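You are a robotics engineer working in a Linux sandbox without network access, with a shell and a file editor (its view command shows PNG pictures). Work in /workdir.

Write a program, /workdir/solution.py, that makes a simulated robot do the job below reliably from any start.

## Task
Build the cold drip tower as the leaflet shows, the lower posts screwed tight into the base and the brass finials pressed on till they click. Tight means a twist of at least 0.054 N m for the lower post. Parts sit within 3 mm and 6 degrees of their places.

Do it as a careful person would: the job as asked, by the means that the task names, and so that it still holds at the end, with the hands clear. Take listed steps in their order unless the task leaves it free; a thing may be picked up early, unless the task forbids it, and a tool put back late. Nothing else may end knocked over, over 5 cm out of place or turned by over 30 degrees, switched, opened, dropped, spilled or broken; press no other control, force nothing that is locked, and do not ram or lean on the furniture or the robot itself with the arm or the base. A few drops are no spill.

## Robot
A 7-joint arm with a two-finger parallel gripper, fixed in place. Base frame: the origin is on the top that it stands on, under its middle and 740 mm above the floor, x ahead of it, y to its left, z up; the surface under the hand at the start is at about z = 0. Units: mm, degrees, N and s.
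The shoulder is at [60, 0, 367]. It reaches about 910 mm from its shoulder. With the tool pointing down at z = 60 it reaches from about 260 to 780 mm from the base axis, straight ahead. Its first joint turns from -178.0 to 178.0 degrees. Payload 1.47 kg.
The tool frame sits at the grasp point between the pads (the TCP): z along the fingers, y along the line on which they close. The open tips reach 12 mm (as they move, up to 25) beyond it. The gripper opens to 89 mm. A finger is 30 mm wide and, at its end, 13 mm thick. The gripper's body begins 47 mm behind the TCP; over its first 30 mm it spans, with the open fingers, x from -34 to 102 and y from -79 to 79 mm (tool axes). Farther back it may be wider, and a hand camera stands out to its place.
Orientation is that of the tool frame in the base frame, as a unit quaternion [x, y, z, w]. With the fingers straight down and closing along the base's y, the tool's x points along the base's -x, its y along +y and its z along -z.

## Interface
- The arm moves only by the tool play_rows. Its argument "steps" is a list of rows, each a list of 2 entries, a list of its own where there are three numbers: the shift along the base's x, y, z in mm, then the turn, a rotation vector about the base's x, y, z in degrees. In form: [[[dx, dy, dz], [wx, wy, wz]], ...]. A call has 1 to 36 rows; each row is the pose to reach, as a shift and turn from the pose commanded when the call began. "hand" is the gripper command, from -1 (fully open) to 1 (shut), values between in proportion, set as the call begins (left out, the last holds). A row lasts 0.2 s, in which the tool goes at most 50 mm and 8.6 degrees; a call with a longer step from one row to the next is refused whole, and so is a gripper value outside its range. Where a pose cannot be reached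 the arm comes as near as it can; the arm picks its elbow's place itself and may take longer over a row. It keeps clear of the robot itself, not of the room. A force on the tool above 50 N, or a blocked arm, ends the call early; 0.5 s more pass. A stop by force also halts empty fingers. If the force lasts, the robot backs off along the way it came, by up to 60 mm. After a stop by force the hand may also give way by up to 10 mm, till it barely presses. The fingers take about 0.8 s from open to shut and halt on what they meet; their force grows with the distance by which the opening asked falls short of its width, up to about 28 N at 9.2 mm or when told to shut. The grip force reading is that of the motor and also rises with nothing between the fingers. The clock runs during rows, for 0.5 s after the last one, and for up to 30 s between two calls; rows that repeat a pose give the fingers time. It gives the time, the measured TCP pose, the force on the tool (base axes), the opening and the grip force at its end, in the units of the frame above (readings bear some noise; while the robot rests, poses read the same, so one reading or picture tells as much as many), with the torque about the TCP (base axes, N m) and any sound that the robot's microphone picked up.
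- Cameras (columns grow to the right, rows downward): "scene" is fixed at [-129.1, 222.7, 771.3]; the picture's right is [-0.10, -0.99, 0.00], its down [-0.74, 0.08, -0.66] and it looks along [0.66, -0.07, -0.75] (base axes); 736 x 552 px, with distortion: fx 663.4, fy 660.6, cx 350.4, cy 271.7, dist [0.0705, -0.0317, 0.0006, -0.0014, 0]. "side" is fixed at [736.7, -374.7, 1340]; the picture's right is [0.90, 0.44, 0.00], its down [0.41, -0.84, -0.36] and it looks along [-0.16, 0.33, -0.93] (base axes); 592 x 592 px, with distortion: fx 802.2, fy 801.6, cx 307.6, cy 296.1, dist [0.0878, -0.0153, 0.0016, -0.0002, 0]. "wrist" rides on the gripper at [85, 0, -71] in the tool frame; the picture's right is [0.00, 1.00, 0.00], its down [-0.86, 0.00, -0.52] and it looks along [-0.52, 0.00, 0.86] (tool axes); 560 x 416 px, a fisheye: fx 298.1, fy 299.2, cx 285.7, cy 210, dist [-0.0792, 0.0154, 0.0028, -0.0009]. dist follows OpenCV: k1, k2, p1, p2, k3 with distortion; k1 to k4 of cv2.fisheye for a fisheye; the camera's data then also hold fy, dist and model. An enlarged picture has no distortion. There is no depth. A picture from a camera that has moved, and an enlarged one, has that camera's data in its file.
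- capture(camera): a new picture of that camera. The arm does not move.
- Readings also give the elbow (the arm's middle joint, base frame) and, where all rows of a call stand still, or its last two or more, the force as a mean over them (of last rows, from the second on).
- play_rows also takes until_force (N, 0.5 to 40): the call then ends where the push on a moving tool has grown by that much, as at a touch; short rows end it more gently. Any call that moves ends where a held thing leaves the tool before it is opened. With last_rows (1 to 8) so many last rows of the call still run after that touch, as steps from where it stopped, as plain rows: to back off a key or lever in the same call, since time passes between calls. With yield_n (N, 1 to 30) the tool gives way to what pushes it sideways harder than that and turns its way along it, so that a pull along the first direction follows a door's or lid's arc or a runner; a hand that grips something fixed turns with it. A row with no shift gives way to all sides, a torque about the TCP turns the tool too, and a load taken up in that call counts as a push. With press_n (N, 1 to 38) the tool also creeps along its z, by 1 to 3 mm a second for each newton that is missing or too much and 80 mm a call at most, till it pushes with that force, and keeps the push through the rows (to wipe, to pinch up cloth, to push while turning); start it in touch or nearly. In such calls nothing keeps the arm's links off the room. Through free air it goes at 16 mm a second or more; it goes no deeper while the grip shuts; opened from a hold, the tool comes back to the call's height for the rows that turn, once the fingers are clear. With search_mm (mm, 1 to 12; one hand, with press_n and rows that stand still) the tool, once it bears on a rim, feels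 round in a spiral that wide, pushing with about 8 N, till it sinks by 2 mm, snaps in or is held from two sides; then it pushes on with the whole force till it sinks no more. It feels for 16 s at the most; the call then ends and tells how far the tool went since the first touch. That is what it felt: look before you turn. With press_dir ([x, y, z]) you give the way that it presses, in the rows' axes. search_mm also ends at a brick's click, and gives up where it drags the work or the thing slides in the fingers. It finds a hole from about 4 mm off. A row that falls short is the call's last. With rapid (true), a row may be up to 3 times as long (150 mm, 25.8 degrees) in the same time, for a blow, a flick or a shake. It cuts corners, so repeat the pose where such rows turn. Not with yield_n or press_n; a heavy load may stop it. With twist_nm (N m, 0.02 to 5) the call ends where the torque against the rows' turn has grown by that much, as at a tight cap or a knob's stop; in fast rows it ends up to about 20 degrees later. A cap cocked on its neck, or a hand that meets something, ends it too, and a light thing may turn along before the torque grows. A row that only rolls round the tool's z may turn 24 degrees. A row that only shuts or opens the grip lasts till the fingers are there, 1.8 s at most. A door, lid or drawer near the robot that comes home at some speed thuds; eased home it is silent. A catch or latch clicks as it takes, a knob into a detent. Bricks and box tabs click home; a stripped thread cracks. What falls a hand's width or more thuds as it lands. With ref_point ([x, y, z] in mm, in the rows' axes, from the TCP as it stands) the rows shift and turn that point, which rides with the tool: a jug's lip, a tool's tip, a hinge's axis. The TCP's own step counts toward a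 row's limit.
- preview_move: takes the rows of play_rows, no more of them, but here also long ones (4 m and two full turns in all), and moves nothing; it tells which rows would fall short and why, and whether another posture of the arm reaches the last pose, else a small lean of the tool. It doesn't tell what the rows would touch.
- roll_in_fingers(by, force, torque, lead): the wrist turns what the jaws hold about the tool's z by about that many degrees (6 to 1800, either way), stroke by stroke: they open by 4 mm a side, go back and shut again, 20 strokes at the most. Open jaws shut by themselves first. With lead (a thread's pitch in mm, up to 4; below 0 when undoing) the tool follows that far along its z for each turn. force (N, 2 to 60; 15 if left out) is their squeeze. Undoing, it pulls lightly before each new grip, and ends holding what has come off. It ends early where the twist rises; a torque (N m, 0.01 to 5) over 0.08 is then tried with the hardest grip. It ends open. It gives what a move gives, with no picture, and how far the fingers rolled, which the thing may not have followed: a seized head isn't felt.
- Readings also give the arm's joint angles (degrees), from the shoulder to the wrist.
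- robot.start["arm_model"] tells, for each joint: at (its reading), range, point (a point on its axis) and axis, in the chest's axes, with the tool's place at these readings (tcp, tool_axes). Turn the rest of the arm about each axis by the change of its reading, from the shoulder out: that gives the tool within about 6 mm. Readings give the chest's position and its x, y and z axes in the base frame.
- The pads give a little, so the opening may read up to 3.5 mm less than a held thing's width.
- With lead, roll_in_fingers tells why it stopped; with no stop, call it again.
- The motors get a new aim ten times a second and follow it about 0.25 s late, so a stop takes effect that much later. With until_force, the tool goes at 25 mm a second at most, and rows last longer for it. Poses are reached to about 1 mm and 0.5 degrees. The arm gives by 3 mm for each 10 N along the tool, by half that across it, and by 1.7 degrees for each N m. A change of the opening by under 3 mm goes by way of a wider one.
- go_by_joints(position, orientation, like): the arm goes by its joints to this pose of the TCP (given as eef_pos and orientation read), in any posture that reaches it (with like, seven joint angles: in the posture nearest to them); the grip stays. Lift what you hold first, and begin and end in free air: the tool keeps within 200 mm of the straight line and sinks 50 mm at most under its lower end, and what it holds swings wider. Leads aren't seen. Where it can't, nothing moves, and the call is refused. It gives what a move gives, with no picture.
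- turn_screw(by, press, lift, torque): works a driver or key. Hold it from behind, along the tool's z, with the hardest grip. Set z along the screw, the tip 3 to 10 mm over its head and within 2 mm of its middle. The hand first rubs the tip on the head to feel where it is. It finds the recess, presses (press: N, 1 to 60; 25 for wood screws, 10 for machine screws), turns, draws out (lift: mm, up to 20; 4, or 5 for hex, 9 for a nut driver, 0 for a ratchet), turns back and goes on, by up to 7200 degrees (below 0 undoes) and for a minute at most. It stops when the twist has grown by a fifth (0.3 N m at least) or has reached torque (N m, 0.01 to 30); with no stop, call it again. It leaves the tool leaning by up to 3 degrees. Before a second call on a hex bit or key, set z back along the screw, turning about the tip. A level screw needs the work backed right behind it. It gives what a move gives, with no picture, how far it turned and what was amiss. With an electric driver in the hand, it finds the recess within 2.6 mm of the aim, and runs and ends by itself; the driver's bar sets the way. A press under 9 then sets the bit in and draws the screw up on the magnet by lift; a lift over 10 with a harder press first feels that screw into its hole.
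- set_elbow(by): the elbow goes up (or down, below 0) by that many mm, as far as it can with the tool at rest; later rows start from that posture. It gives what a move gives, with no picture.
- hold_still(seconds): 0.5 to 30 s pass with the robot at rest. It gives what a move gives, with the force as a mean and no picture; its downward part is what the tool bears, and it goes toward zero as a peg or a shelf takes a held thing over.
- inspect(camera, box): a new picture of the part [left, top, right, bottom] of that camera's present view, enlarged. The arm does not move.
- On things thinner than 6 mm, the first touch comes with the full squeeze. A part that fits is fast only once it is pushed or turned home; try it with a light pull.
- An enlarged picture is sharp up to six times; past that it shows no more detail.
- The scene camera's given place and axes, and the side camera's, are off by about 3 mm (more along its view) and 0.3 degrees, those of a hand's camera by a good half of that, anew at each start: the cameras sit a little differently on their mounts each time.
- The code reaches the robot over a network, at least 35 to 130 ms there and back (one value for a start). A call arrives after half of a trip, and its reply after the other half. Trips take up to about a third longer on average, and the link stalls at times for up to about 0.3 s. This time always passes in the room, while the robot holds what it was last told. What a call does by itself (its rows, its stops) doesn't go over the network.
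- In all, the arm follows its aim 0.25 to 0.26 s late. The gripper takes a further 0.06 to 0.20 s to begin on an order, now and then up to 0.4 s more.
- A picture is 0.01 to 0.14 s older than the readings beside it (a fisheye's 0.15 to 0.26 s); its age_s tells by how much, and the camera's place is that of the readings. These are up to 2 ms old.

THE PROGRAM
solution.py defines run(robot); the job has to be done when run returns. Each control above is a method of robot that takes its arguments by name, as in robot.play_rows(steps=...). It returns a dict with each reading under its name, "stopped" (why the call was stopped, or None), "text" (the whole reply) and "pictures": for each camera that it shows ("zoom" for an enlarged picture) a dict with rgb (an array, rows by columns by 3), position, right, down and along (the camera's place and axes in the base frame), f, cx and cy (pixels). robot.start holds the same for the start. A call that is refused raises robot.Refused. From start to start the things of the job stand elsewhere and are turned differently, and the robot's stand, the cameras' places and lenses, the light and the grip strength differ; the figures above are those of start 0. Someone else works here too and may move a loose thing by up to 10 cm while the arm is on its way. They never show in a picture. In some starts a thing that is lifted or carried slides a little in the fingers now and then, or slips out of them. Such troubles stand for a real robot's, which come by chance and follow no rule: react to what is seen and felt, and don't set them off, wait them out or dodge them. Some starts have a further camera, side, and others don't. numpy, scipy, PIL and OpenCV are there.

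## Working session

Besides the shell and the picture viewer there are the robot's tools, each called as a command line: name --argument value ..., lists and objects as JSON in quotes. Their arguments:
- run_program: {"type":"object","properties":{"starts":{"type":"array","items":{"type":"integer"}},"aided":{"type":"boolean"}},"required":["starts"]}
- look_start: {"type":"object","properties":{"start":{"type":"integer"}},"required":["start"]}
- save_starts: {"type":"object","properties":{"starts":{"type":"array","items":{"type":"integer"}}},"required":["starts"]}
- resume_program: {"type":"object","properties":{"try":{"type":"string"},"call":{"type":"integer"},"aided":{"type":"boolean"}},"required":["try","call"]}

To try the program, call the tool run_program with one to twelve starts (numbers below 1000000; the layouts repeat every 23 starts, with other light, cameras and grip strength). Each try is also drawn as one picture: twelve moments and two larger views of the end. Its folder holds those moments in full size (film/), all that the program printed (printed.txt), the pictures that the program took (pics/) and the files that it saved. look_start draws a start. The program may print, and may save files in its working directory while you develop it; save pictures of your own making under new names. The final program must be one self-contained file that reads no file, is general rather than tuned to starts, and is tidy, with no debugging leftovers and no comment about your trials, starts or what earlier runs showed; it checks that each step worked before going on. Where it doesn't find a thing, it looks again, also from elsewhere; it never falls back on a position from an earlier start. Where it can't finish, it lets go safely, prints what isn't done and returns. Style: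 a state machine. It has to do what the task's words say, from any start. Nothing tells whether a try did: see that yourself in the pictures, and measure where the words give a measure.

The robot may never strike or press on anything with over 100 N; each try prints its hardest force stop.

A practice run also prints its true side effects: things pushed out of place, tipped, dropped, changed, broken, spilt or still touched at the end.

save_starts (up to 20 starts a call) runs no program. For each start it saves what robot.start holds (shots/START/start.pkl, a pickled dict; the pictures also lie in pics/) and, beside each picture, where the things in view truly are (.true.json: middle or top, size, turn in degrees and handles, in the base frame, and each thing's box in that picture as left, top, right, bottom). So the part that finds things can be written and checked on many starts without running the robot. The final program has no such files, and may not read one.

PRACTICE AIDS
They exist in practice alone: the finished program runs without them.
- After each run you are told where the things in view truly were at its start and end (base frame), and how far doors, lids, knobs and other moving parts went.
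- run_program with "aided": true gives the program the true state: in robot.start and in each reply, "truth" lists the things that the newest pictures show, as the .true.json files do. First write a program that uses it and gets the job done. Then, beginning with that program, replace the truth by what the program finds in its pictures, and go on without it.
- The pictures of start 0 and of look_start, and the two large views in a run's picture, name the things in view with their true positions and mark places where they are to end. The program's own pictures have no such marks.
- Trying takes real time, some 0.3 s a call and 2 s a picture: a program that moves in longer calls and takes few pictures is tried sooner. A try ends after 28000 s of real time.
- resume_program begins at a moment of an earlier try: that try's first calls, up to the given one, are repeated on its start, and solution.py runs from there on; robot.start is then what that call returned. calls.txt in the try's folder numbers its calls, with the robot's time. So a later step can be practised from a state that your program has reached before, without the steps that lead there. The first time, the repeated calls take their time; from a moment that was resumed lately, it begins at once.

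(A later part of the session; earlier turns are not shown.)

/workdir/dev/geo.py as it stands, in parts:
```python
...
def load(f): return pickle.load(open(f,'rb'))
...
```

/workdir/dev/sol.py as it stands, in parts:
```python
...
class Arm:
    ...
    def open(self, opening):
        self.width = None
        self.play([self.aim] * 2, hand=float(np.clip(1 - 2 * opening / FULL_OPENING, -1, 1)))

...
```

```bash
cd /workdir; grep -v '^   [0-9]' runs/025_start0/log.txt | cut -c1-170 | awk '/^choose 16/{c++} c<2' | grep -v '^\(grasp\|lift\|carry\|release\|seat\|verify\|approach\)' | cut -c1-150
```

```text
find_board None False real 0
survey None False real 5
   @ found [('narrow shelf', [829.0, 10.0, 30.0], 0), ('wide shelf', [249.0, 10.0, 29.0], 0), ('water glass', [648.0, 266.0, 42.0], 0), ('grounds glas
choose None False real 86
   @ plan carafe [376.   4.  46.] lean 0 hold [ 0. -0. 41.] cost 0.4 cpu 0.9
   @ still_there carafe True 0.56 [-0.1  0.  -0.1 -0.  -0.  -0. ] [375.4   4.2  45.9]
   @ find_held carafe 0.65 [ 0.1  0.9  0.   0.  -0.1  0. ] 1.0s
   @ is_seated carafe True 0.64 [ 0.7 -0.6  0.2  0.   0.1  0. ] [540.   19.4  56.8]
choose 0 carafe real 162
   @ plan lower post [505. 192.  75.] lean 0 hold [-0.  0. 95.] cost 0.2 cpu 5.4
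   @ still_there lower post True 0.81 [-0. -0.  0.  0. -0.  0.] [504.5 191.9  75.5]
   @ find_held lower post 0.94 [-0.9  0.3 -0.1  0.3 -0.1  0. ] 0.4s
screw 1 lower post real 206
   @ is_seated lower post True 0.80 [ 0.6  0.3 -0.1 -0.   0.1 -0. ] [540.   78.4  82. ]
choose 1 lower post real 364
   @ plan lower post [455. 192.  75.] lean 0 hold [ 0. -0. 95.] cost 0.4 cpu 1.2
   @ still_there lower post True 0.77 [-0.   0.1  0.1 -0.  -0.  -0. ] [454.6 192.2  75.3]
   @ find_held lower post 0.98 [ 0.1 -0.4 -0.1  0.2  0.3 -0. ] 0.3s
   @ find_held lower post 0.97 [-0.3 -0.1  0.3 -0.1 -0.3 -0. ] 0.5s
screw 2 lower post real 433
   @ is_seated lower post True 0.80 [ 0.6 -0.1  0.3 -0.1  0.1 -0. ] [489.8  -9.   82.4]
choose 2 lower post real 628
   @ plan lower post [405. 192.  76.] lean 0 hold [-0.  0. 95.] cost 0.5 cpu 10.5
   @ still_there lower post True 0.78 [ 0.  -0.   0.1 -0.  -0.   0. ] [404.6 192.1  75.9]
   @ find_held lower post 0.92 [-0.8  0.3  0.3  0.2 -0.1  0. ] 0.4s
   @ find_held lower post 0.92 [-0.5  0.3  0.  -0.2 -0.1 -0. ] 0.4s
screw 3 lower post real 736
   @ is_seated lower post True 0.79 [ 0.1  0.8 -0.5  0.2  0.2 -0. ] [589.8  -8.3  81.7]
choose 3 lower post real 956
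   @ plan wide shelf [249.  10.  29.] lean 0 hold [-0. 45. 23.] cost 0.7 cpu 4.1
   @ still_there wide shelf True 0.79 [ 0.1  0.2  0.2  0.  -0.  -0. ] [249.3  10.1  29.4]
   @ find_held wide shelf 0.90 [ 0.3  0.2  0.1 -0.1  0.1 -0.1] 0.3s
   @ is_seated wide shelf True 0.87 [ 0.7 -0.4 -0.1 -0.  -0.1  0.2] [539.9  19.8 123.5]
choose 4 wide shelf real 1019
   @ plan grounds glass [389.  82.  45.] lean 0 hold [-0.  0. 62.] cost 0.4 cpu 8.7
   @ still_there grounds glass True 0.51 [ 0.  -0.2  0.2  0.   0.   0. ] [389.5  82.   45.4]
   @ find_held grounds glass 0.61 [-0.3  0.3  0.1  0.2 -0.2  0. ] 1.4s
   @ is_seated grounds glass True 0.62 [-0.7  0.   0.2  0.   0.1 -0. ] [539.2  19.8 129.4]
choose 5 grounds glass real 1110
   @ plan filter [295. 121.  34.] lean 0 hold [ 0. -0. 62.] cost 4.2 cpu 2.8
   @ still_there filter True 0.80 [-0.   0.1 -0.1 -0.   0.   0. ] [295.5 121.2  34.2]
   @ find_held filter 0.88 [-0.4 -0.   0.2  0.2 -0.  -0. ] 0.8s
   @ is_seated filter True 0.74 [ 0.5  0.7 -0.3 -0.1  0.  -0. ] [539.8  20.6 128.8]
choose 6 filter real 1169
   @ plan spreader [243. 204.  22.] lean 0 hold [ 0.  0. 36.] cost 2.1 cpu 1.8
   @ still_there spreader True 0.75 [ 0.3 -0.1  0.4  0.  -0.  -0. ] [243.6 204.   22.6]
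   @ find_held spreader 0.91 [-0.4  0.4  0.1  0.1  0.1  0. ] 0.7s
   @ is_seated spreader True 0.93 [-0.2  0.5 -0.5  0.1 -0.1  0. ] [539.   20.3 164.9]
choose 7 spreader real 1232
   @ plan upper post [575. 192.  62.] lean 0 hold [-0.  0. 77.] cost 0.2 cpu 5.4
   @ still_there upper post True 0.84 [ 0. -0.  0.  0. -0.  0.] [574.7 192.   61.9]
   @ find_held upper post 0.93 [ 0.2  0.5  0.1 -0.   0.2  0. ] 0.5s
   @ find_held upper post 0.93 [-1.2 -0.1  0.1 -0.  -0.4  0. ] 0.4s
   @ is_seated upper post True 0.87 [-0.8 -0.4 -0.2  0.  -0.   0. ] [539.2  78.2 177.4]
choose 8 upper post real 1329
   @ plan upper post [625. 192.  62.] lean 0 hold [-0.  0. 77.] cost 0.5 cpu 1.7
   @ still_there upper post True 0.82 [ 0.   0.   0.1 -0.  -0.   0. ] [624.7 192.2  61.9]
   @ find_held upper post 0.94 [-0.4  0.3 -0.2  0.1  0.  -0. ] 0.5s
   @ is_seated upper post True 0.89 [-0.1 -0.2 -0.3 -0.1  0.  -0. ] [489.7  -9.  177.3]
choose 9 upper post real 1403
   @ plan upper post [675. 192.  62.] lean 0 hold [ 0.  0. 77.] cost 0.6 cpu 2.3
   @ still_there upper post True 0.82 [-0.1  0.   0.1 -0.1  0.1 -0. ] [674.6 192.1  61.9]
   @ find_held upper post 0.91 [-0.8  0.4 -0.1  0.2 -0.  -0. ] 0.4s
   @ is_seated upper post True 0.84 [ 0.2  0.2 -0.6 -0.1  0.  -0. ] [590.2  -8.1 177.1]
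choose 10 upper post real 1455
   @ plan narrow shelf [829.  10.  30.] lean 45 hold [-16. -41.  21.] cost 4.5 cpu 4.0
   @ still_there narrow shelf True 0.87 [ 0.1 -0.1 -0.4 -0.1  0.1 -0.1] [829.6   9.8  29.1]
   @ find_held narrow shelf 0.70 [-1.   0.5 -0.3  0.1 -0.  -0.9] 0.4s
   @ is_seated narrow shelf True 0.92 [ 0.1 -0.4 -0.3  0.1 -0.1  0.2] [539.3  19.8 211.3]
choose 11 narrow shelf real 1541
   @ plan finial [527. 226.  23.] lean 0 hold [ 0. -0. 30.] cost 1.7 cpu 17.1
   @ still_there finial True 0.69 [-0.1 -0.1  0.8  0.  -0.  -0. ] [526.6 225.8  24.3]
   @ find_held finial 0.93 [ 2.5 -0.2 -2.4  0.4  1.5  0.1] 0.6s
   @ find_held finial 1.00 [ 0.1  0.  -0.6  0.   0.1  0. ] 0.4s
press 12 finial real 1636
   @ is_seated finial True 0.82 [ 1.3 -0.5  1.2  0.3 -0.4  0. ] [540.3  77.7 228.8]
choose 12 finial real 1677
   @ plan finial [360. 231.  23.] lean 0 hold [ 0.  0. 30.] cost 2.0 cpu 28.2
   @ still_there finial True 0.72 [-0.1 -0.1  0.6  0.  -0.1  0. ] [360.3 230.8  23.9]
   @ find_held finial 0.91 [ 2.4  0.4 -1.3 -0.3  6.5  0.1] 0.5s
   @ find_held finial 0.98 [-0.6 -0.2 -0.3  0.  -0.1  0. ] 0.5s
press 13 finial real 1759
   @ is_seated finial True 0.73 [-0.2 -0.4  1.  -0.  -0.2 -0. ] [489.5  -9.3 228.6]
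choose 13 finial real 1779
   @ plan finial [362. -86.  12.] lean 0 hold [-9. -0. 30.] cost 2.8 cpu 3.6
   @ still_there finial True 0.77 [ 0.   0.3  1.4 -0.   0.  -0. ] [362.5 -85.6  13.4]
   @ find_held finial 0.90 [ 1.8  1.2 -0.4 -0.5  4.7  0.1] 0.5s
   @ find_held finial 1.02 [ 0.2 -0.1 -0.1 -0.   0.   0. ] 0.4s
press 14 finial real 1834
   @ is_seated finial True 0.73 [-0.5 -0.5  0.6 -0.1 -0.  -0. ] [589.7  -8.4 228.4]
choose 14 finial real 1842
   @ plan valve [534. 148.  35.] lean 0 hold [ 0.  0. 60.] cost 2.0 cpu 1.8
   @ still_there valve True 0.76 [-0.1 -0.   0.1 -0.   0.   0. ] [534.4 148.1  34.7]
   @ find_held valve 0.93 [-0.2  0.4 -0.5 -0.1 -0.  -0. ] 0.9s
   @ is_seated valve True 0.88 [ 0.   0.7  0.4 -0.2  0.2 -0. ] [539.3  20.5 208. ]
choose 15 valve real 1900
   @ plan water glass [648. 266.  42.] lean 0 hold [-0. -0. 79.] cost 0.7 cpu 18.9
   @ still_there water glass True 0.57 [-0.3 -0.3  0.7  0.   0.1 -0. ] [648.2 265.8  42.4]
   @ find_held water glass 0.68 [ 0.5 -0.2 -0.7  0.2 -0.1  0. ] 1.1s
   @ find_held water glass 0.72 [-0.2 -0.5 -0.   0.1  0.   0. ] 1.0s
SETBACK seat the water glass does not go into its seat
recover 16 water glass real 2142
search 16 water glass real 2152
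   @ found [('lid', [845.0, 183.0, 26.0], 0), ('water glass', [541.0, 18.0, 275.0], 0)] missing [] mount [ 1.4   1.98 -2.56  0.07 -0.12  0.05] base [5
choose 16 water glass real 2183
   @ plan water glass [541.  18. 275.] lean 0 hold [-0.  0. 79.] cost 0.8 cpu 13.6
   @ still_there water glass True 0.25 [-1.1  1.4 -0.5 -0.  -0.   0. ] [540.3  19.1 274.8]
   @ find_held water glass 0.45 [ 2.3 -1.   1.9  1.1  7.4 -1.2] 1.0s
   @ find_held water glass 0.50 [ 0.  -0.2  0.   0.1  0.  -0. ] 1.0s
   @ find_held water glass 0.49 [ 0.4 -0.2  0.3 -0.   0.4  0. ] 1.0s
SETBACK seat the water glass does not go into its seat
recover 16 water glass real 2397
search 16 water glass real 2410
   @ found [('lid', [845.0, 183.0, 26.0], 0), ('water glass', [541.0, 18.0, 276.0], 0)] missing [] mount [ 1.4   1.98 -2.56  0.07 -0.12  0.05] base [5
```

View /workdir/runs/025_start0/film.png

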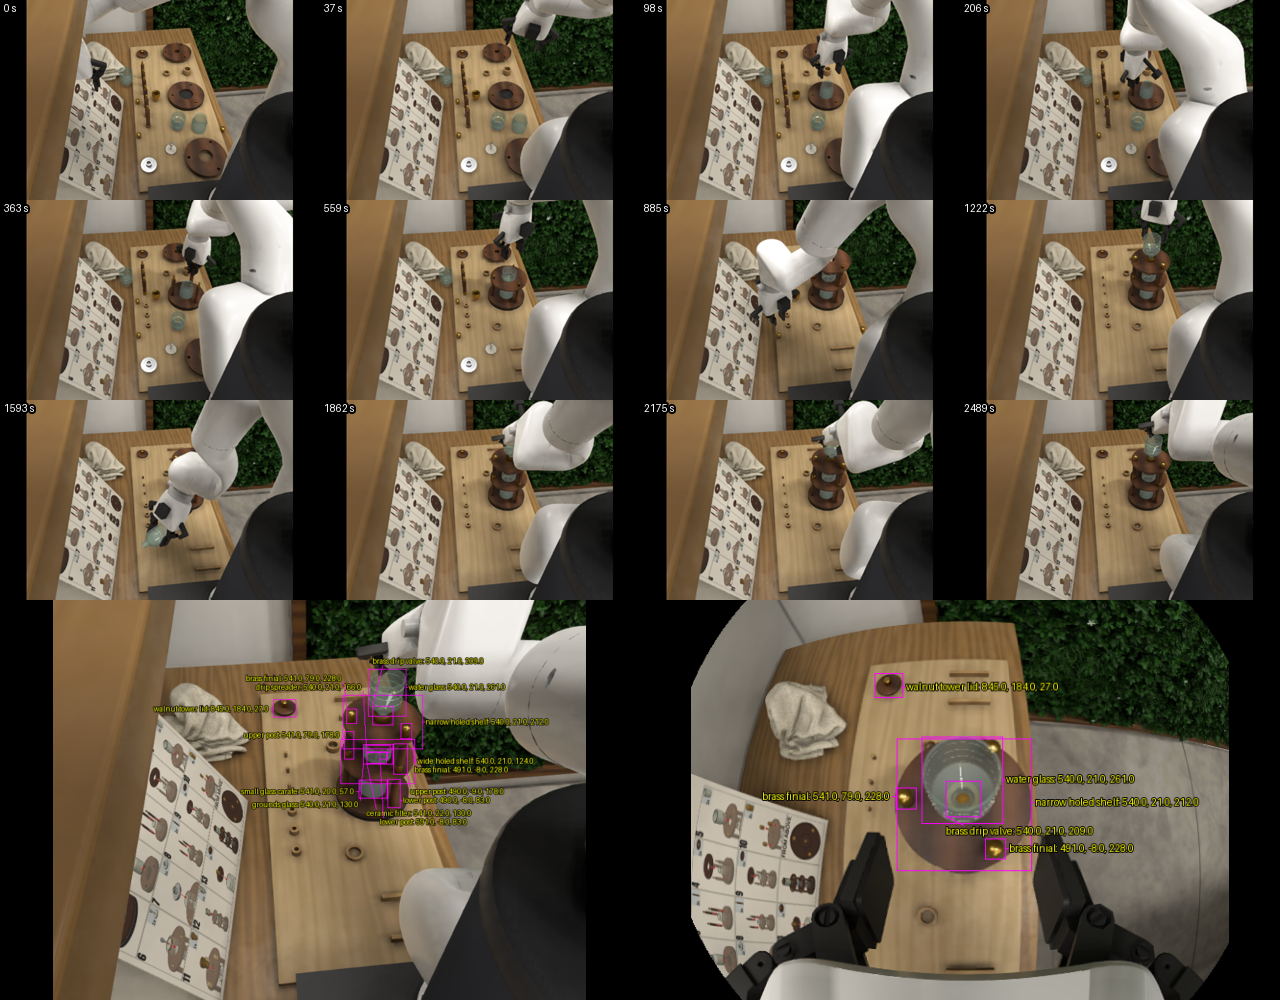

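```bash
cd /workdir; awk '/^choose 15/{c++} c==1' runs/025_start0/log.txt | head -42 | cut -c1-230; cat start0/pics/*scene.true.json 2>/dev/null | head -c 600; ls start0/pics shots/0/pics
```

```text
choose 15 valve real 1900
   @ plan water glass [648. 266.  42.] lean 0 hold [-0. -0. 79.] cost 0.7 cpu 18.9
approach 16 water glass real 1919
   385 1026 go_by_joints {} [648.6, 265.3, 178.9] o 43.1 F [1.0, -1.2, -0.4] q [22, 43, 3, 79, -3, 58, -4] 
   386 1028 play_rows {'steps': 2, 'hand': -0.5973003374578176} [648.5, 265.2, 177.9] o 71.0 F [-0.3, -0.9, -0.6] q [22, 43, 3, 79, -3, 57, -4] 
   388 1029 inspect {'box': [196, 75, 377, 255]} [648.6, 266.4, 177.7] o 70.9 F [-0.2, -0.2, 0.0] q [22, 44, 3, 79, -3, 57, -4] 
   @ still_there water glass True 0.57 [-0.3 -0.3  0.7  0.   0.1 -0. ] [648.2 265.8  42.4]
grasp 16 water glass real 1942
   389 1031 play_rows {'steps': 4} [647.7, 264.3, 109.1] o 70.7 F [-0.8, -0.2, 0.3] q [22, 50, 3, 81, -3, 50, -4] 
   390 1033 play_rows {'steps': 6, 'until_force': 5} [649.2, 265.7, 79.1] o 70.7 F [0.2, -0.6, -0.4] q [22, 53, 3, 80, -3, 47, -4] 
   391 1035 play_rows {'steps': 4, 'hand': 1} [649.1, 266.0, 79.6] o 57.9 F [0.9, 0.7, -0.7] q [22, 53, 3, 80, -3, 47, -4] 
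lift 16 water glass real 1947
   392 1037 play_rows {'steps': 8} [648.9, 265.8, 117.3] o 57.9 F [-0.2, -0.1, -1.1] q [22, 49, 3, 80, -3, 51, -4] 
carry 16 water glass real 1950
   393 1044 play_rows {'steps': 16} [563.2, 122.1, 352.9] o 57.9 F [-1.0, -0.6, -0.5] q [21, 8, -4, 103, -7, 69, 2] 
   394 1046 play_rows {'steps': 7} [539.9, 20.8, 332.8] o 57.9 F [0.1, 0.0, -0.9] q [13, 2, -10, 114, 0, 64, 2] 
   396 1048 inspect {'box': [152, 114, 423, 385]} [539.9, 21.3, 332.7] o 57.9 F [0.4, -0.4, -0.8] q [13, 2, -10, 114, 0, 64, 2] 
   @ find_held water glass 0.68 [ 0.5 -0.2 -0.7  0.2 -0.1  0. ] 1.1s
seat 16 water glass real 1969
   397 1050 play_rows {'steps': 4} [539.9, 21.4, 313.8] o 57.9 F [-0.9, -0.5, -0.9] q [13, 3, -10, 116, 0, 61, 2] 
   398 1053 play_rows {'steps': 10, 'until_force': 4} [539.9, 20.8, 297.9] o 57.9 F [0.5, 0.1, 0.5] q [13, 4, -10, 118, 1, 59, 2] stopped in row 10: the force on the tool changed by as much as was asked; the commanded pose now lie
   400 1054 inspect {'box': [153, 113, 425, 385]} [539.9, 21.5, 297.8] o 57.9 F [0.0, -0.7, -0.3] q [13, 4, -10, 118, 1, 59, 2] 
   @ find_held water glass 0.72 [-0.2 -0.5 -0.   0.1  0.   0. ] 1.0s
   401 1057 play_rows {'steps': 4} [539.4, 22.8, 313.9] o 57.9 F [0.0, 0.4, -0.4] q [13, 3, -10, 116, 0, 61, 3] 
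   402 1060 play_rows {'steps': 10, 'until_force': 4} [539.7, 22.2, 297.7] o 57.9 F [0.0, -0.6, 0.5] q [13, 4, -10, 118, 0, 59, 3] stopped in row 9: the force on the tool changed by as much as was asked; the commanded pose now lie
   403 1061 play_rows {'steps': 4} [541.2, 21.0, 313.7] o 57.9 F [-0.6, -0.5, -1.5] q [13, 3, -10, 116, 0, 61, 2] 
   404 1064 play_rows {'steps': 10, 'until_force': 4} [540.5, 21.2, 297.6] o 57.9 F [0.1, -0.5, 0.4] q [12, 4, -10, 118, 0, 58, 2] stopped in row 10: the force on the tool changed by as much as was asked; the commanded pose now li
   405 1065 play_rows {'steps': 4} [539.2, 23.4, 313.7] o 57.9 F [-0.8, 0.9, -0.2] q [13, 2, -10, 116, 0, 61, 3] 
   406 1068 play_rows {'steps': 10, 'until_force': 4} [539.4, 22.3, 297.6] o 57.9 F [0.0, 0.4, 0.6] q [12, 4, -10, 118, 0, 58, 2] stopped in row 9: the force on the tool changed by as much as was asked; the commanded pose now lies
   407 1069 play_rows {'steps': 4} [538.3, 21.3, 313.5] o 57.9 F [0.9, -0.4, -0.5] q [12, 3, -10, 116, 0, 61, 2] 
   408 1072 play_rows {'steps': 10, 'until_force': 4} [539.0, 20.5, 297.5] o 57.9 F [0.3, -0.7, 0.1] q [12, 4, -10, 118, 0, 59, 2] stopped in row 10: the force on the tool changed by as much as was asked; the commanded pose now li
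   409 1073 play_rows {'steps': 4} [540.8, 23.5, 314.1] o 57.9 F [-0.7, -0.3, -1.1] q [12, 3, -10, 116, 0, 61, 3] 
   410 1076 play_rows {'steps': 10, 'until_force': 4} [539.7, 22.8, 297.8] o 57.9 F [-0.4, 0.2, 0.8] q [12, 4, -10, 118, 0, 59, 3] stopped in row 10: the force on the tool changed by as much as was asked; the commanded pose now li
   411 1077 play_rows {'steps': 4} [538.4, 21.9, 314.0] o 57.9 F [0.4, 0.4, -1.1] q [12, 2, -10, 116, 0, 61, 2] 
   412 1080 play_rows {'steps': 10, 'until_force': 4} [538.8, 21.8, 297.7] o 57.9 F [0.0, 0.6, 0.5] q [12, 4, -9, 118, 0, 58, 2] stopped in row 9: the force on the tool changed by as much as was asked; the commanded pose now lies 
   413 1081 play_rows {'steps': 4} [540.1, 19.6, 313.9] o 57.9 F [0.9, -0.6, -0.4] q [12, 3, -10, 116, 0, 61, 2] 
   414 1084 play_rows {'steps': 10, 'until_force': 4} [540.6, 20.3, 297.6] o 57.9 F [-0.5, -0.5, 0.7] q [12, 4, -9, 117, 0, 59, 2] stopped in row 10: the force on the tool changed by as much as was asked; the commanded pose now li
   415 1085 play_rows {'steps': 4} [541.8, 21.3, 313.3] o 57.9 F [0.4, -0.2, -0.6] q [12, 3, -9, 116, 0, 61, 2] 
   416 1088 play_rows {'steps': 10, 'until_force': 4} [542.2, 21.2, 297.9] o 57.9 F [-1.0, 0.5, 1.0] q [12, 4, -9, 117, 0, 58, 2] stopped in row 9: the force on the tool changed by as much as was asked; the commanded pose now lies
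   417 1089 play_rows {'steps': 4} [541.6, 23.0, 313.5] o 57.9 F [-0.1, 0.4, -0.8] q [12, 3, -9, 116, 0, 61, 3] 
   418 1091 play_rows {'steps': 10, 'until_force': 4} [540.8, 22.6, 297.7] o 57.9 F [0.3, 0.2, 0.7] q [12, 4, -9, 118, 0, 58, 2] stopped in row 8: the force on the tool changed by as much as was asked; the commanded pose now lies 
   419 1093 play_rows {'steps': 4} [539.3, 25.2, 314.4] o 57.9 F [-0.1, -1.0, -0.3] q [12, 3, -9, 116, 0, 61, 3] 
shots/0/pics:
000_scene.json
000_scene.png
000_scene.true.json
000_side.json
000_side.png
000_side.true.json
000_wrist.json
000_wrist.png
000_wrist.true.json

start0/pics:
000_scene.json
000_scene.png
000_side.json
000_side.png
000_wrist.json
000_wrist.png
```

```bash
cd /workdir; python -c "
import json
for f in ['scene','side','wrist']:
    d=json.load(open('shots/0/pics/000_%s.true.json'%f)); 
    L=d if isinstance(d,list) else d.get('things',d)
    for t in L:
        if any(k in t['name'] for k in ('water','valve','lid','place')): print(f,t)
"; python - <<'E'
import cv2
im=cv2.imread('/workdir/start0/pics/000_side.png'); print(im.shape)
E
grep -n 'SETBACK\|^choose 1[5-7]\|found' runs/025_start11/log.txt | cut -c1-200 | tail -22
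```

```text
scene {'name': 'brass drip valve', 'centre': [535.0, 149.0, 35.0], 'size': [34.0, 34.0, 46.0], 'yaw': -90.0, 'tilt': 0, 'foot_top_z': [12.0, 58.0], 'box': [346, 249, 369, 277]}
scene {'name': 'water glass', 'centre': [649.0, 267.0, 43.0], 'size': [58.0, 58.0, 86.0], 'yaw': -93.0, 'tilt': 0, 'foot_top_z': [0.0, 86.0], 'box': [254, 184, 295, 239]}
scene {'name': 'walnut tower lid', 'centre': [845.0, 184.0, 27.0], 'size': [58.0, 58.0, 29.0], 'yaw': 43.0, 'tilt': 0, 'foot_top_z': [12.0, 41.0], 'box': [304, 137, 335, 161]}
side {'name': 'brass drip valve', 'centre': [535.0, 149.0, 35.0], 'size': [34.0, 34.0, 46.0], 'yaw': -90.0, 'tilt': 0, 'foot_top_z': [12.0, 58.0], 'box': [324, 256, 344, 279]}
side {'name': 'water glass', 'centre': [649.0, 267.0, 43.0], 'size': [58.0, 58.0, 86.0], 'yaw': -93.0, 'tilt': 0, 'foot_top_z': [0.0, 86.0], 'box': [403, 214, 440, 256]}
side {'name': 'walnut tower lid', 'centre': [845.0, 184.0, 27.0], 'size': [58.0, 58.0, 29.0], 'yaw': 43.0, 'tilt': 0, 'foot_top_z': [12.0, 41.0], 'box': [487, 312, 521, 345]}
wrist {'name': 'brass drip valve', 'centre': [535.0, 149.0, 35.0], 'size': [34.0, 34.0, 46.0], 'yaw': -90.0, 'tilt': 0, 'foot_top_z': [12.0, 58.0], 'box': [125, 232, 148, 259]}
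wrist {'name': 'water glass', 'centre': [649.0, 267.0, 43.0], 'size': [58.0, 58.0, 86.0], 'yaw': -93.0, 'tilt': 0, 'foot_top_z': [0.0, 86.0], 'box': [194, 277, 237, 330]}
wrist {'name': 'walnut tower lid', 'centre': [845.0, 184.0, 27.0], 'size': [58.0, 58.0, 29.0], 'yaw': 43.0, 'tilt': 0, 'foot_top_z': [12.0, 41.0], 'box': [186, 335, 213, 355]}
(592, 592, 3)
22:   @ found [('narrow shelf', [595.0, -578.0, 29.0], 0), ('wide shelf', [185.0, -168.0, 29.0], 0), ('water glass', [593.0, -412.0, 54.0], 0), ('grounds glass', [323.0, -264.0, 43.0], 0), ('carafe', 
506:choose 15 valve real 1758
559:SETBACK seat the water glass does not go into its seat
579:   @ found [('lid', [751.0, -476.0, 27.0], 0), ('water glass', [399.0, -368.0, 274.0], 0)] missing [] mount [-1.34 -1.02  2.82 -0.16  0.19 -0.09] base [ 397.34 -366.18   11.19    0.15   -0.08  -44
580:choose 16 water glass real 2017
588:SETBACK approach the water glass is not where it was seen
623:   @ found [('lid', [753.0, -475.0, 25.0], 0), ('water glass', [377.0, -326.0, 244.0], 90)] missing [] mount [-1.34 -1.02  2.82 -0.16  0.19 -0.09] base [ 397.34 -366.18   11.19    0.15   -0.08  -4
624:choose 16 water glass real 2114
628:SETBACK approach go_by_joints was refused: it found no way there; nothing moved
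643:   @ found [('lid', [753.0, -475.0, 25.0], 0), ('water glass', [377.0, -326.0, 244.0], 90)] missing [] mount [-1.34 -1.02  2.82 -0.16  0.19 -0.09] base [ 397.34 -366.18   11.19    0.15   -0.08  -4
644:choose 16 water glass real 2170
649:SETBACK approach go_by_joints was refused: it found no way there; nothing moved
652:SETBACK search go_by_joints was refused: it found no way there; nothing moved
655:SETBACK search go_by_joints was refused: it found no way there; nothing moved
658:SETBACK search go_by_joints was refused: it found no way there; nothing moved
661:SETBACK search go_by_joints was refused: it found no way there; nothing moved
664:SETBACK search go_by_joints was refused: it found no way there; nothing moved
667:SETBACK search go_by_joints was refused: it found no way there; nothing moved
670:SETBACK search go_by_joints was refused: it found no way there; nothing moved
```

View /workdir/tmp/leaf.png

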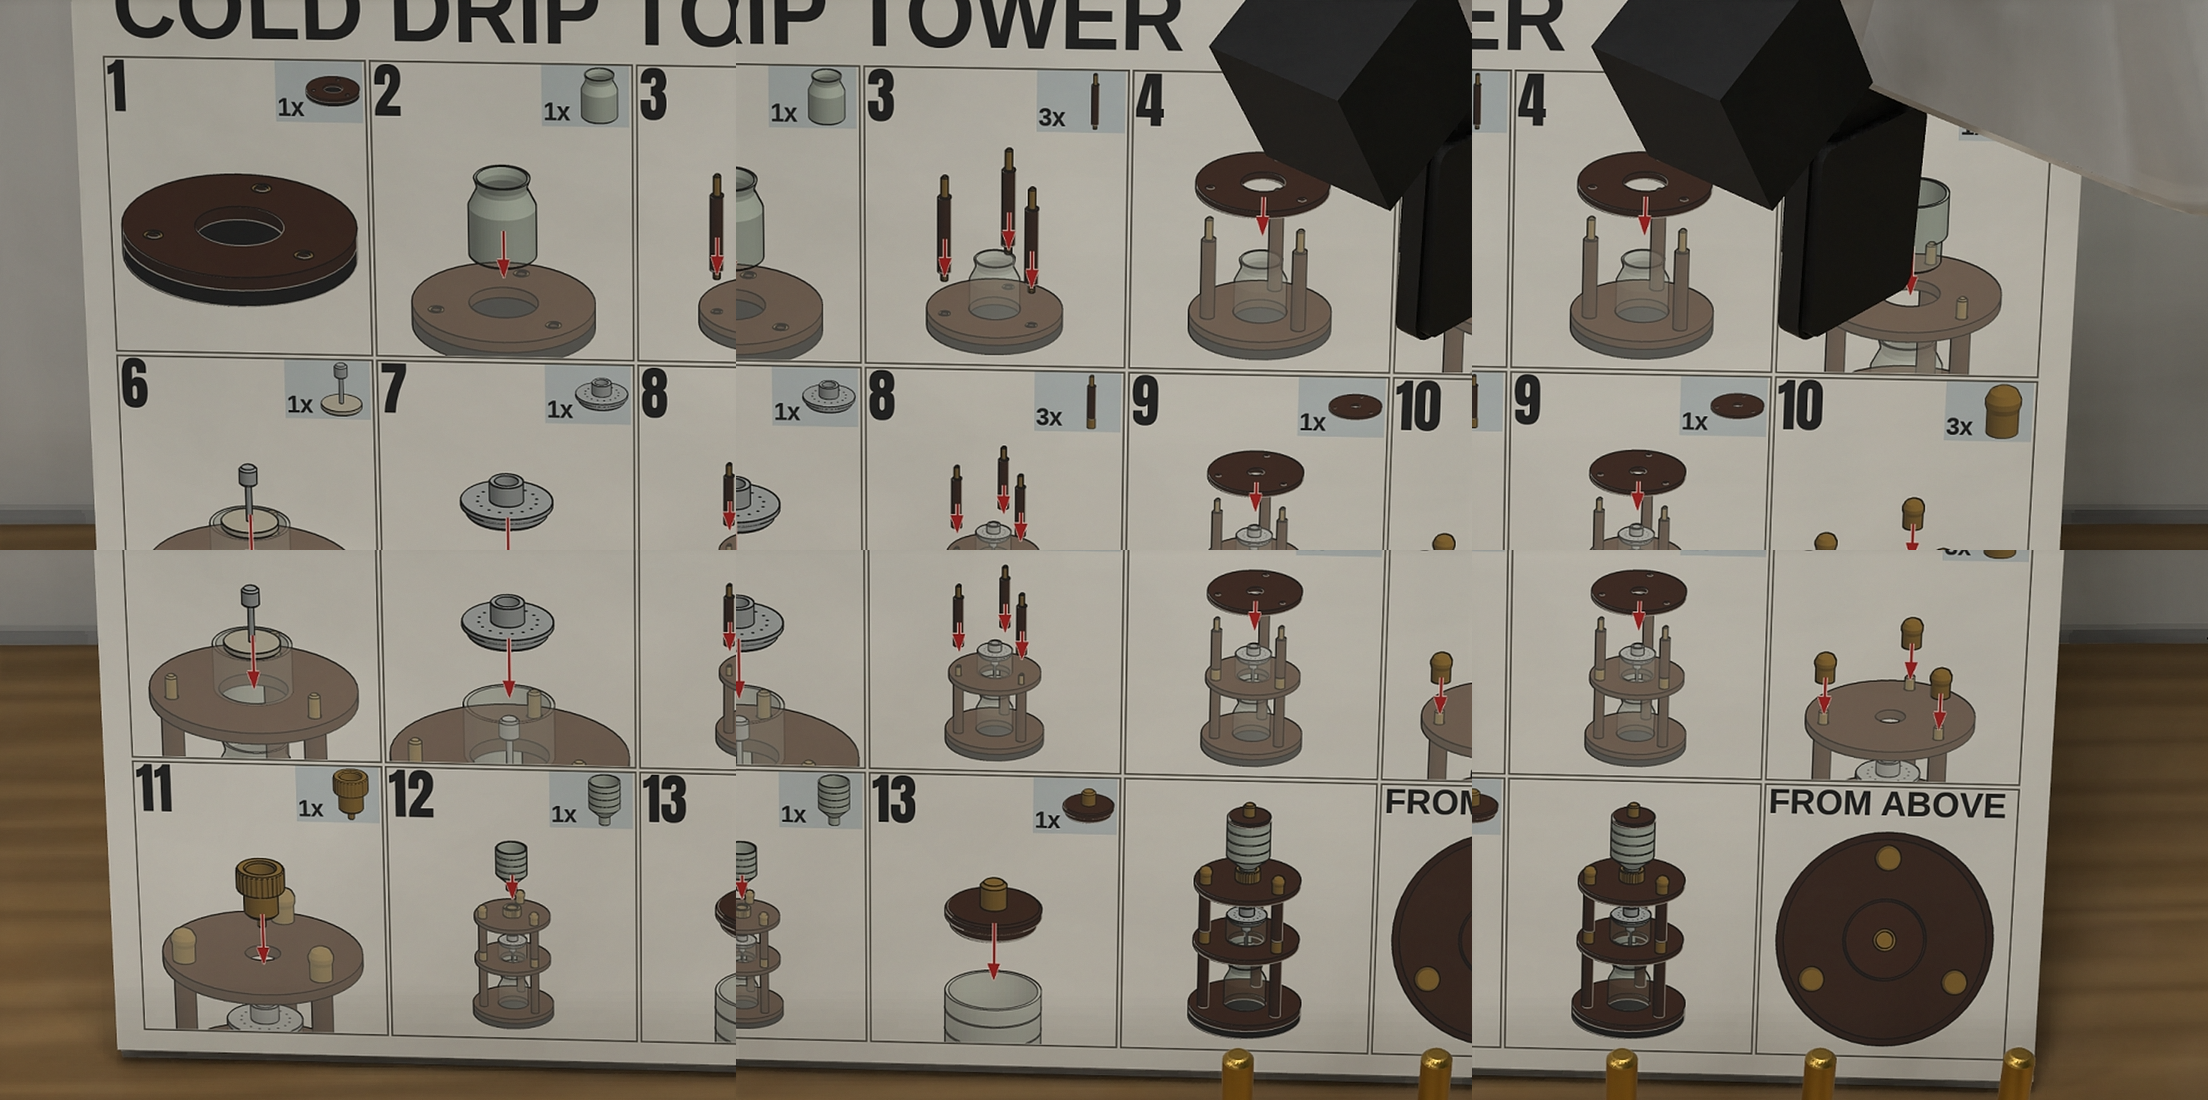

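```bash
cd /workdir; sed -n '556,590p;620,655p' runs/025_start11/log.txt | grep -v 'inspect' | sed 's/; the commanded pose.*//; s/F \[[^]]*\] //' | cut -c1-200
```

```text
   408 1025 play_rows {'steps': 10, 'until_force': 4} [397.5, -369.6, 310.9] o 57.9 q [-36, 7, -13, 112, 3, 61, 10] stopped in row 4: the force on the tool changed by as much as was asked
   409 1026 play_rows {'steps': 2} [399.0, -367.4, 312.5] o 57.9 q [-35, 6, -13, 112, 2, 62, 11] 
   410 1028 play_rows {'steps': 10, 'until_force': 4} [398.4, -368.0, 310.8] o 57.9 q [-35, 6, -13, 112, 2, 61, 11] stopped in row 3: the force on the tool changed by as much as was asked
SETBACK seat the water glass does not go into its seat
recover 16 water glass real 1972
   411 1029 play_rows {'steps': 36, 'until_force': 3} [398.4, -367.9, 310.8] o 57.9 q [-35, 6, -13, 112, 2, 61, 11] stopped in row 2: the force on the tool changed by as much as was asked
   412 1030 play_rows {'steps': 2, 'hand': -0.5050618672665916} [398.4, -367.9, 310.8] o 67.3 q [-35, 6, -13, 112, 2, 61, 11] 
   413 1031 play_rows {'steps': 5} [398.5, -368.3, 340.6] o 67.3 q [-35, 5, -13, 109, 2, 66, 12] 
   414 1033 play_rows {'steps': 5} [396.8, -368.3, 409.8] o 67.3 q [-35, 4, -13, 99, 1, 77, 12] 
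search 16 water glass real 1981
   415 1036 go_by_joints {} [339.1, -400.1, 393.2] o 67.3 q [-64, -15, 11, 130, -10, 41, 4] 
   416 1038 go_by_joints {} [299.2, -282.0, 252.4] o 67.3 q [-73, -16, -4, 170, -70, -26, 30] 
   417 1039 go_by_joints {} [298.1, -282.1, 212.4] o 67.3 q [-85, -5, 13, 175, -42, -36, 5] 
   418 1041 play_rows {'steps': 2, 'hand': -1.0} [298.6, -282.0, 212.5] o 88.6 q [-84, -5, 14, 175, -42, -36, 4] 
   421 1046 go_by_joints {} [275.0, -433.6, 281.2] o 88.6 q [-92, -2, 29, 130, 1, 40, -54] 
   422 1048 go_by_joints {} [333.4, -472.4, 217.8] o 88.6 q [-90, 42, 23, 84, 19, 81, -105] 
   425 1056 go_by_joints {} [315.9, -476.7, 339.2] o 88.6 q [-58, 37, -1, 62, -6, 105, -15] 
   426 1059 go_by_joints {} [432.3, -419.4, 388.3] o 88.6 q [-20, 24, -18, 83, -31, 86, 85] 
   427 1060 go_by_joints {} [479.2, -342.2, 337.5] o 88.6 q [-13, 27, -15, 86, -30, 87, 95] 
   428 1061 go_by_joints {} [503.8, -300.0, 218.4] o 88.6 q [-10, 35, -13, 91, -28, 77, 106] 
   @ found [('lid', [751.0, -476.0, 27.0], 0), ('water glass', [399.0, -368.0, 274.0], 0)] missing [] mount [-1.34 -1.02  2.82 -0.16  0.19 -0.09] base [ 397.34 -366.18   11.19    0.15   -0.08  -44.96]
choose 16 water glass real 2017
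   @ plan water glass [ 399. -368.  274.] lean 0 hold [ 0.  0. 79.] cost 0.6 cpu 4.6
approach 16 water glass real 2021
   431 1069 play_rows {'steps': 2, 'hand': -0.5973003374578176} [503.8, -299.4, 217.6] o 70.7 q [-10, 35, -13, 91, -28, 77, 106] 
   432 1071 go_by_joints {} [478.4, -298.6, 320.6] o 70.7 q [-39, 19, 10, 93, -15, 82, 95] 
   433 1072 go_by_joints {} [399.3, -367.4, 410.7] o 70.7 q [-61, 4, 14, 98, -1, 78, 74] 
   @ still_there water glass False 0.20 [0. 0. 0. 0. 0. 0.] [ 399.3 -367.6  274.4]
SETBACK approach the water glass is not where it was seen
recover 16 water glass real 2032
search 16 water glass real 2032
   478 1134 go_by_joints {} [481.2, -274.0, 330.9] o 88.7 q [-27, 11, 4, 104, -24, 74, -55] 
   @ found [('lid', [753.0, -475.0, 25.0], 0), ('water glass', [377.0, -326.0, 244.0], 90)] missing [] mount [-1.34 -1.02  2.82 -0.16  0.19 -0.09] base [ 397.34 -366.18   11.19    0.15   -0.08  -44.96
choose 16 water glass real 2114
   @ plan water glass [ 377. -326.  244.] lean -30 hold [36.  0. 70.] cost 2.8 cpu 18.3
approach 16 water glass real 2132
   481 1161 play_rows {'steps': 2, 'hand': -0.5973003374578176} [481.0, -274.4, 330.8] o 70.6 q [-27, 11, 4, 104, -24, 74, -55] 
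SETBACK approach go_by_joints was refused: it found no way there; nothing moved
recover 16 water glass real 2148
search 16 water glass real 2148
   482 1166 go_by_joints {} [296.0, -335.7, 346.3] o 70.6 q [-54, -25, -12, 146, 35, 45, -120] 
   483 1167 go_by_joints {} [271.7, -292.5, 225.9] o 70.6 q [-40, -21, -25, 162, 50, 26, -140] 
   484 1168 play_rows {'steps': 2, 'hand': -1.0} [271.6, -292.5, 225.9] o 88.7 q [-40, -21, -24, 162, 50, 26, -140] 
   487 1171 go_by_joints {} [271.6, -292.7, 261.1] o 88.7 q [-46, -28, -20, 161, 40, 31, -129] 
   488 1173 go_by_joints {} [304.8, -418.8, 261.2] o 88.7 q [-67, 20, -9, 105, 36, 79, -103] 
   489 1174 go_by_joints {} [305.2, -419.3, 221.6] o 88.7 q [-67, 24, -8, 106, 37, 75, -106] 
   492 1177 go_by_joints {} [305.8, -418.4, 327.8] o 88.7 q [-67, 16, -9, 100, 34, 86, -98] 
   493 1181 go_by_joints {} [469.1, -252.7, 327.3] o 88.7 q [-9, 14, -8, 104, -31, 82, 93] 
   494 1182 go_by_joints {} [469.5, -253.0, 222.6] o 88.7 q [-9, 22, -9, 110, -32, 70, 100] 
   @ found [('lid', [753.0, -475.0, 25.0], 0), ('water glass', [377.0, -326.0, 244.0], 90)] missing [] mount [-1.34 -1.02  2.82 -0.16  0.19 -0.09] base [ 397.34 -366.18   11.19    0.15   -0.08  -44.96
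choose 16 water glass real 2170
   @ plan water glass [ 377. -326.  244.] lean -30 hold [36.  0. 70.] cost 2.9 cpu 20.8
approach 16 water glass real 2191
   497 1206 play_rows {'steps': 2, 'hand': -0.5973003374578176} [469.5, -253.0, 222.4] o 70.8 q [-9, 22, -9, 110, -32, 70, 99] 
   498 1212 go_by_joints {} [546.1, -210.7, 250.3] o 70.8 q [-4, 6, -20, 132, 35, 21, 15] 
SETBACK approach go_by_joints was refused: it found no way there; nothing moved
recover 16 water glass real 2210
search 16 water glass real 2210
SETBACK search go_by_joints was refused: it found no way there; nothing moved
recover 16 water glass real 2210
search 16 water glass real 2210
SETBACK search go_by_joints was refused: it found no way there; nothing moved
```

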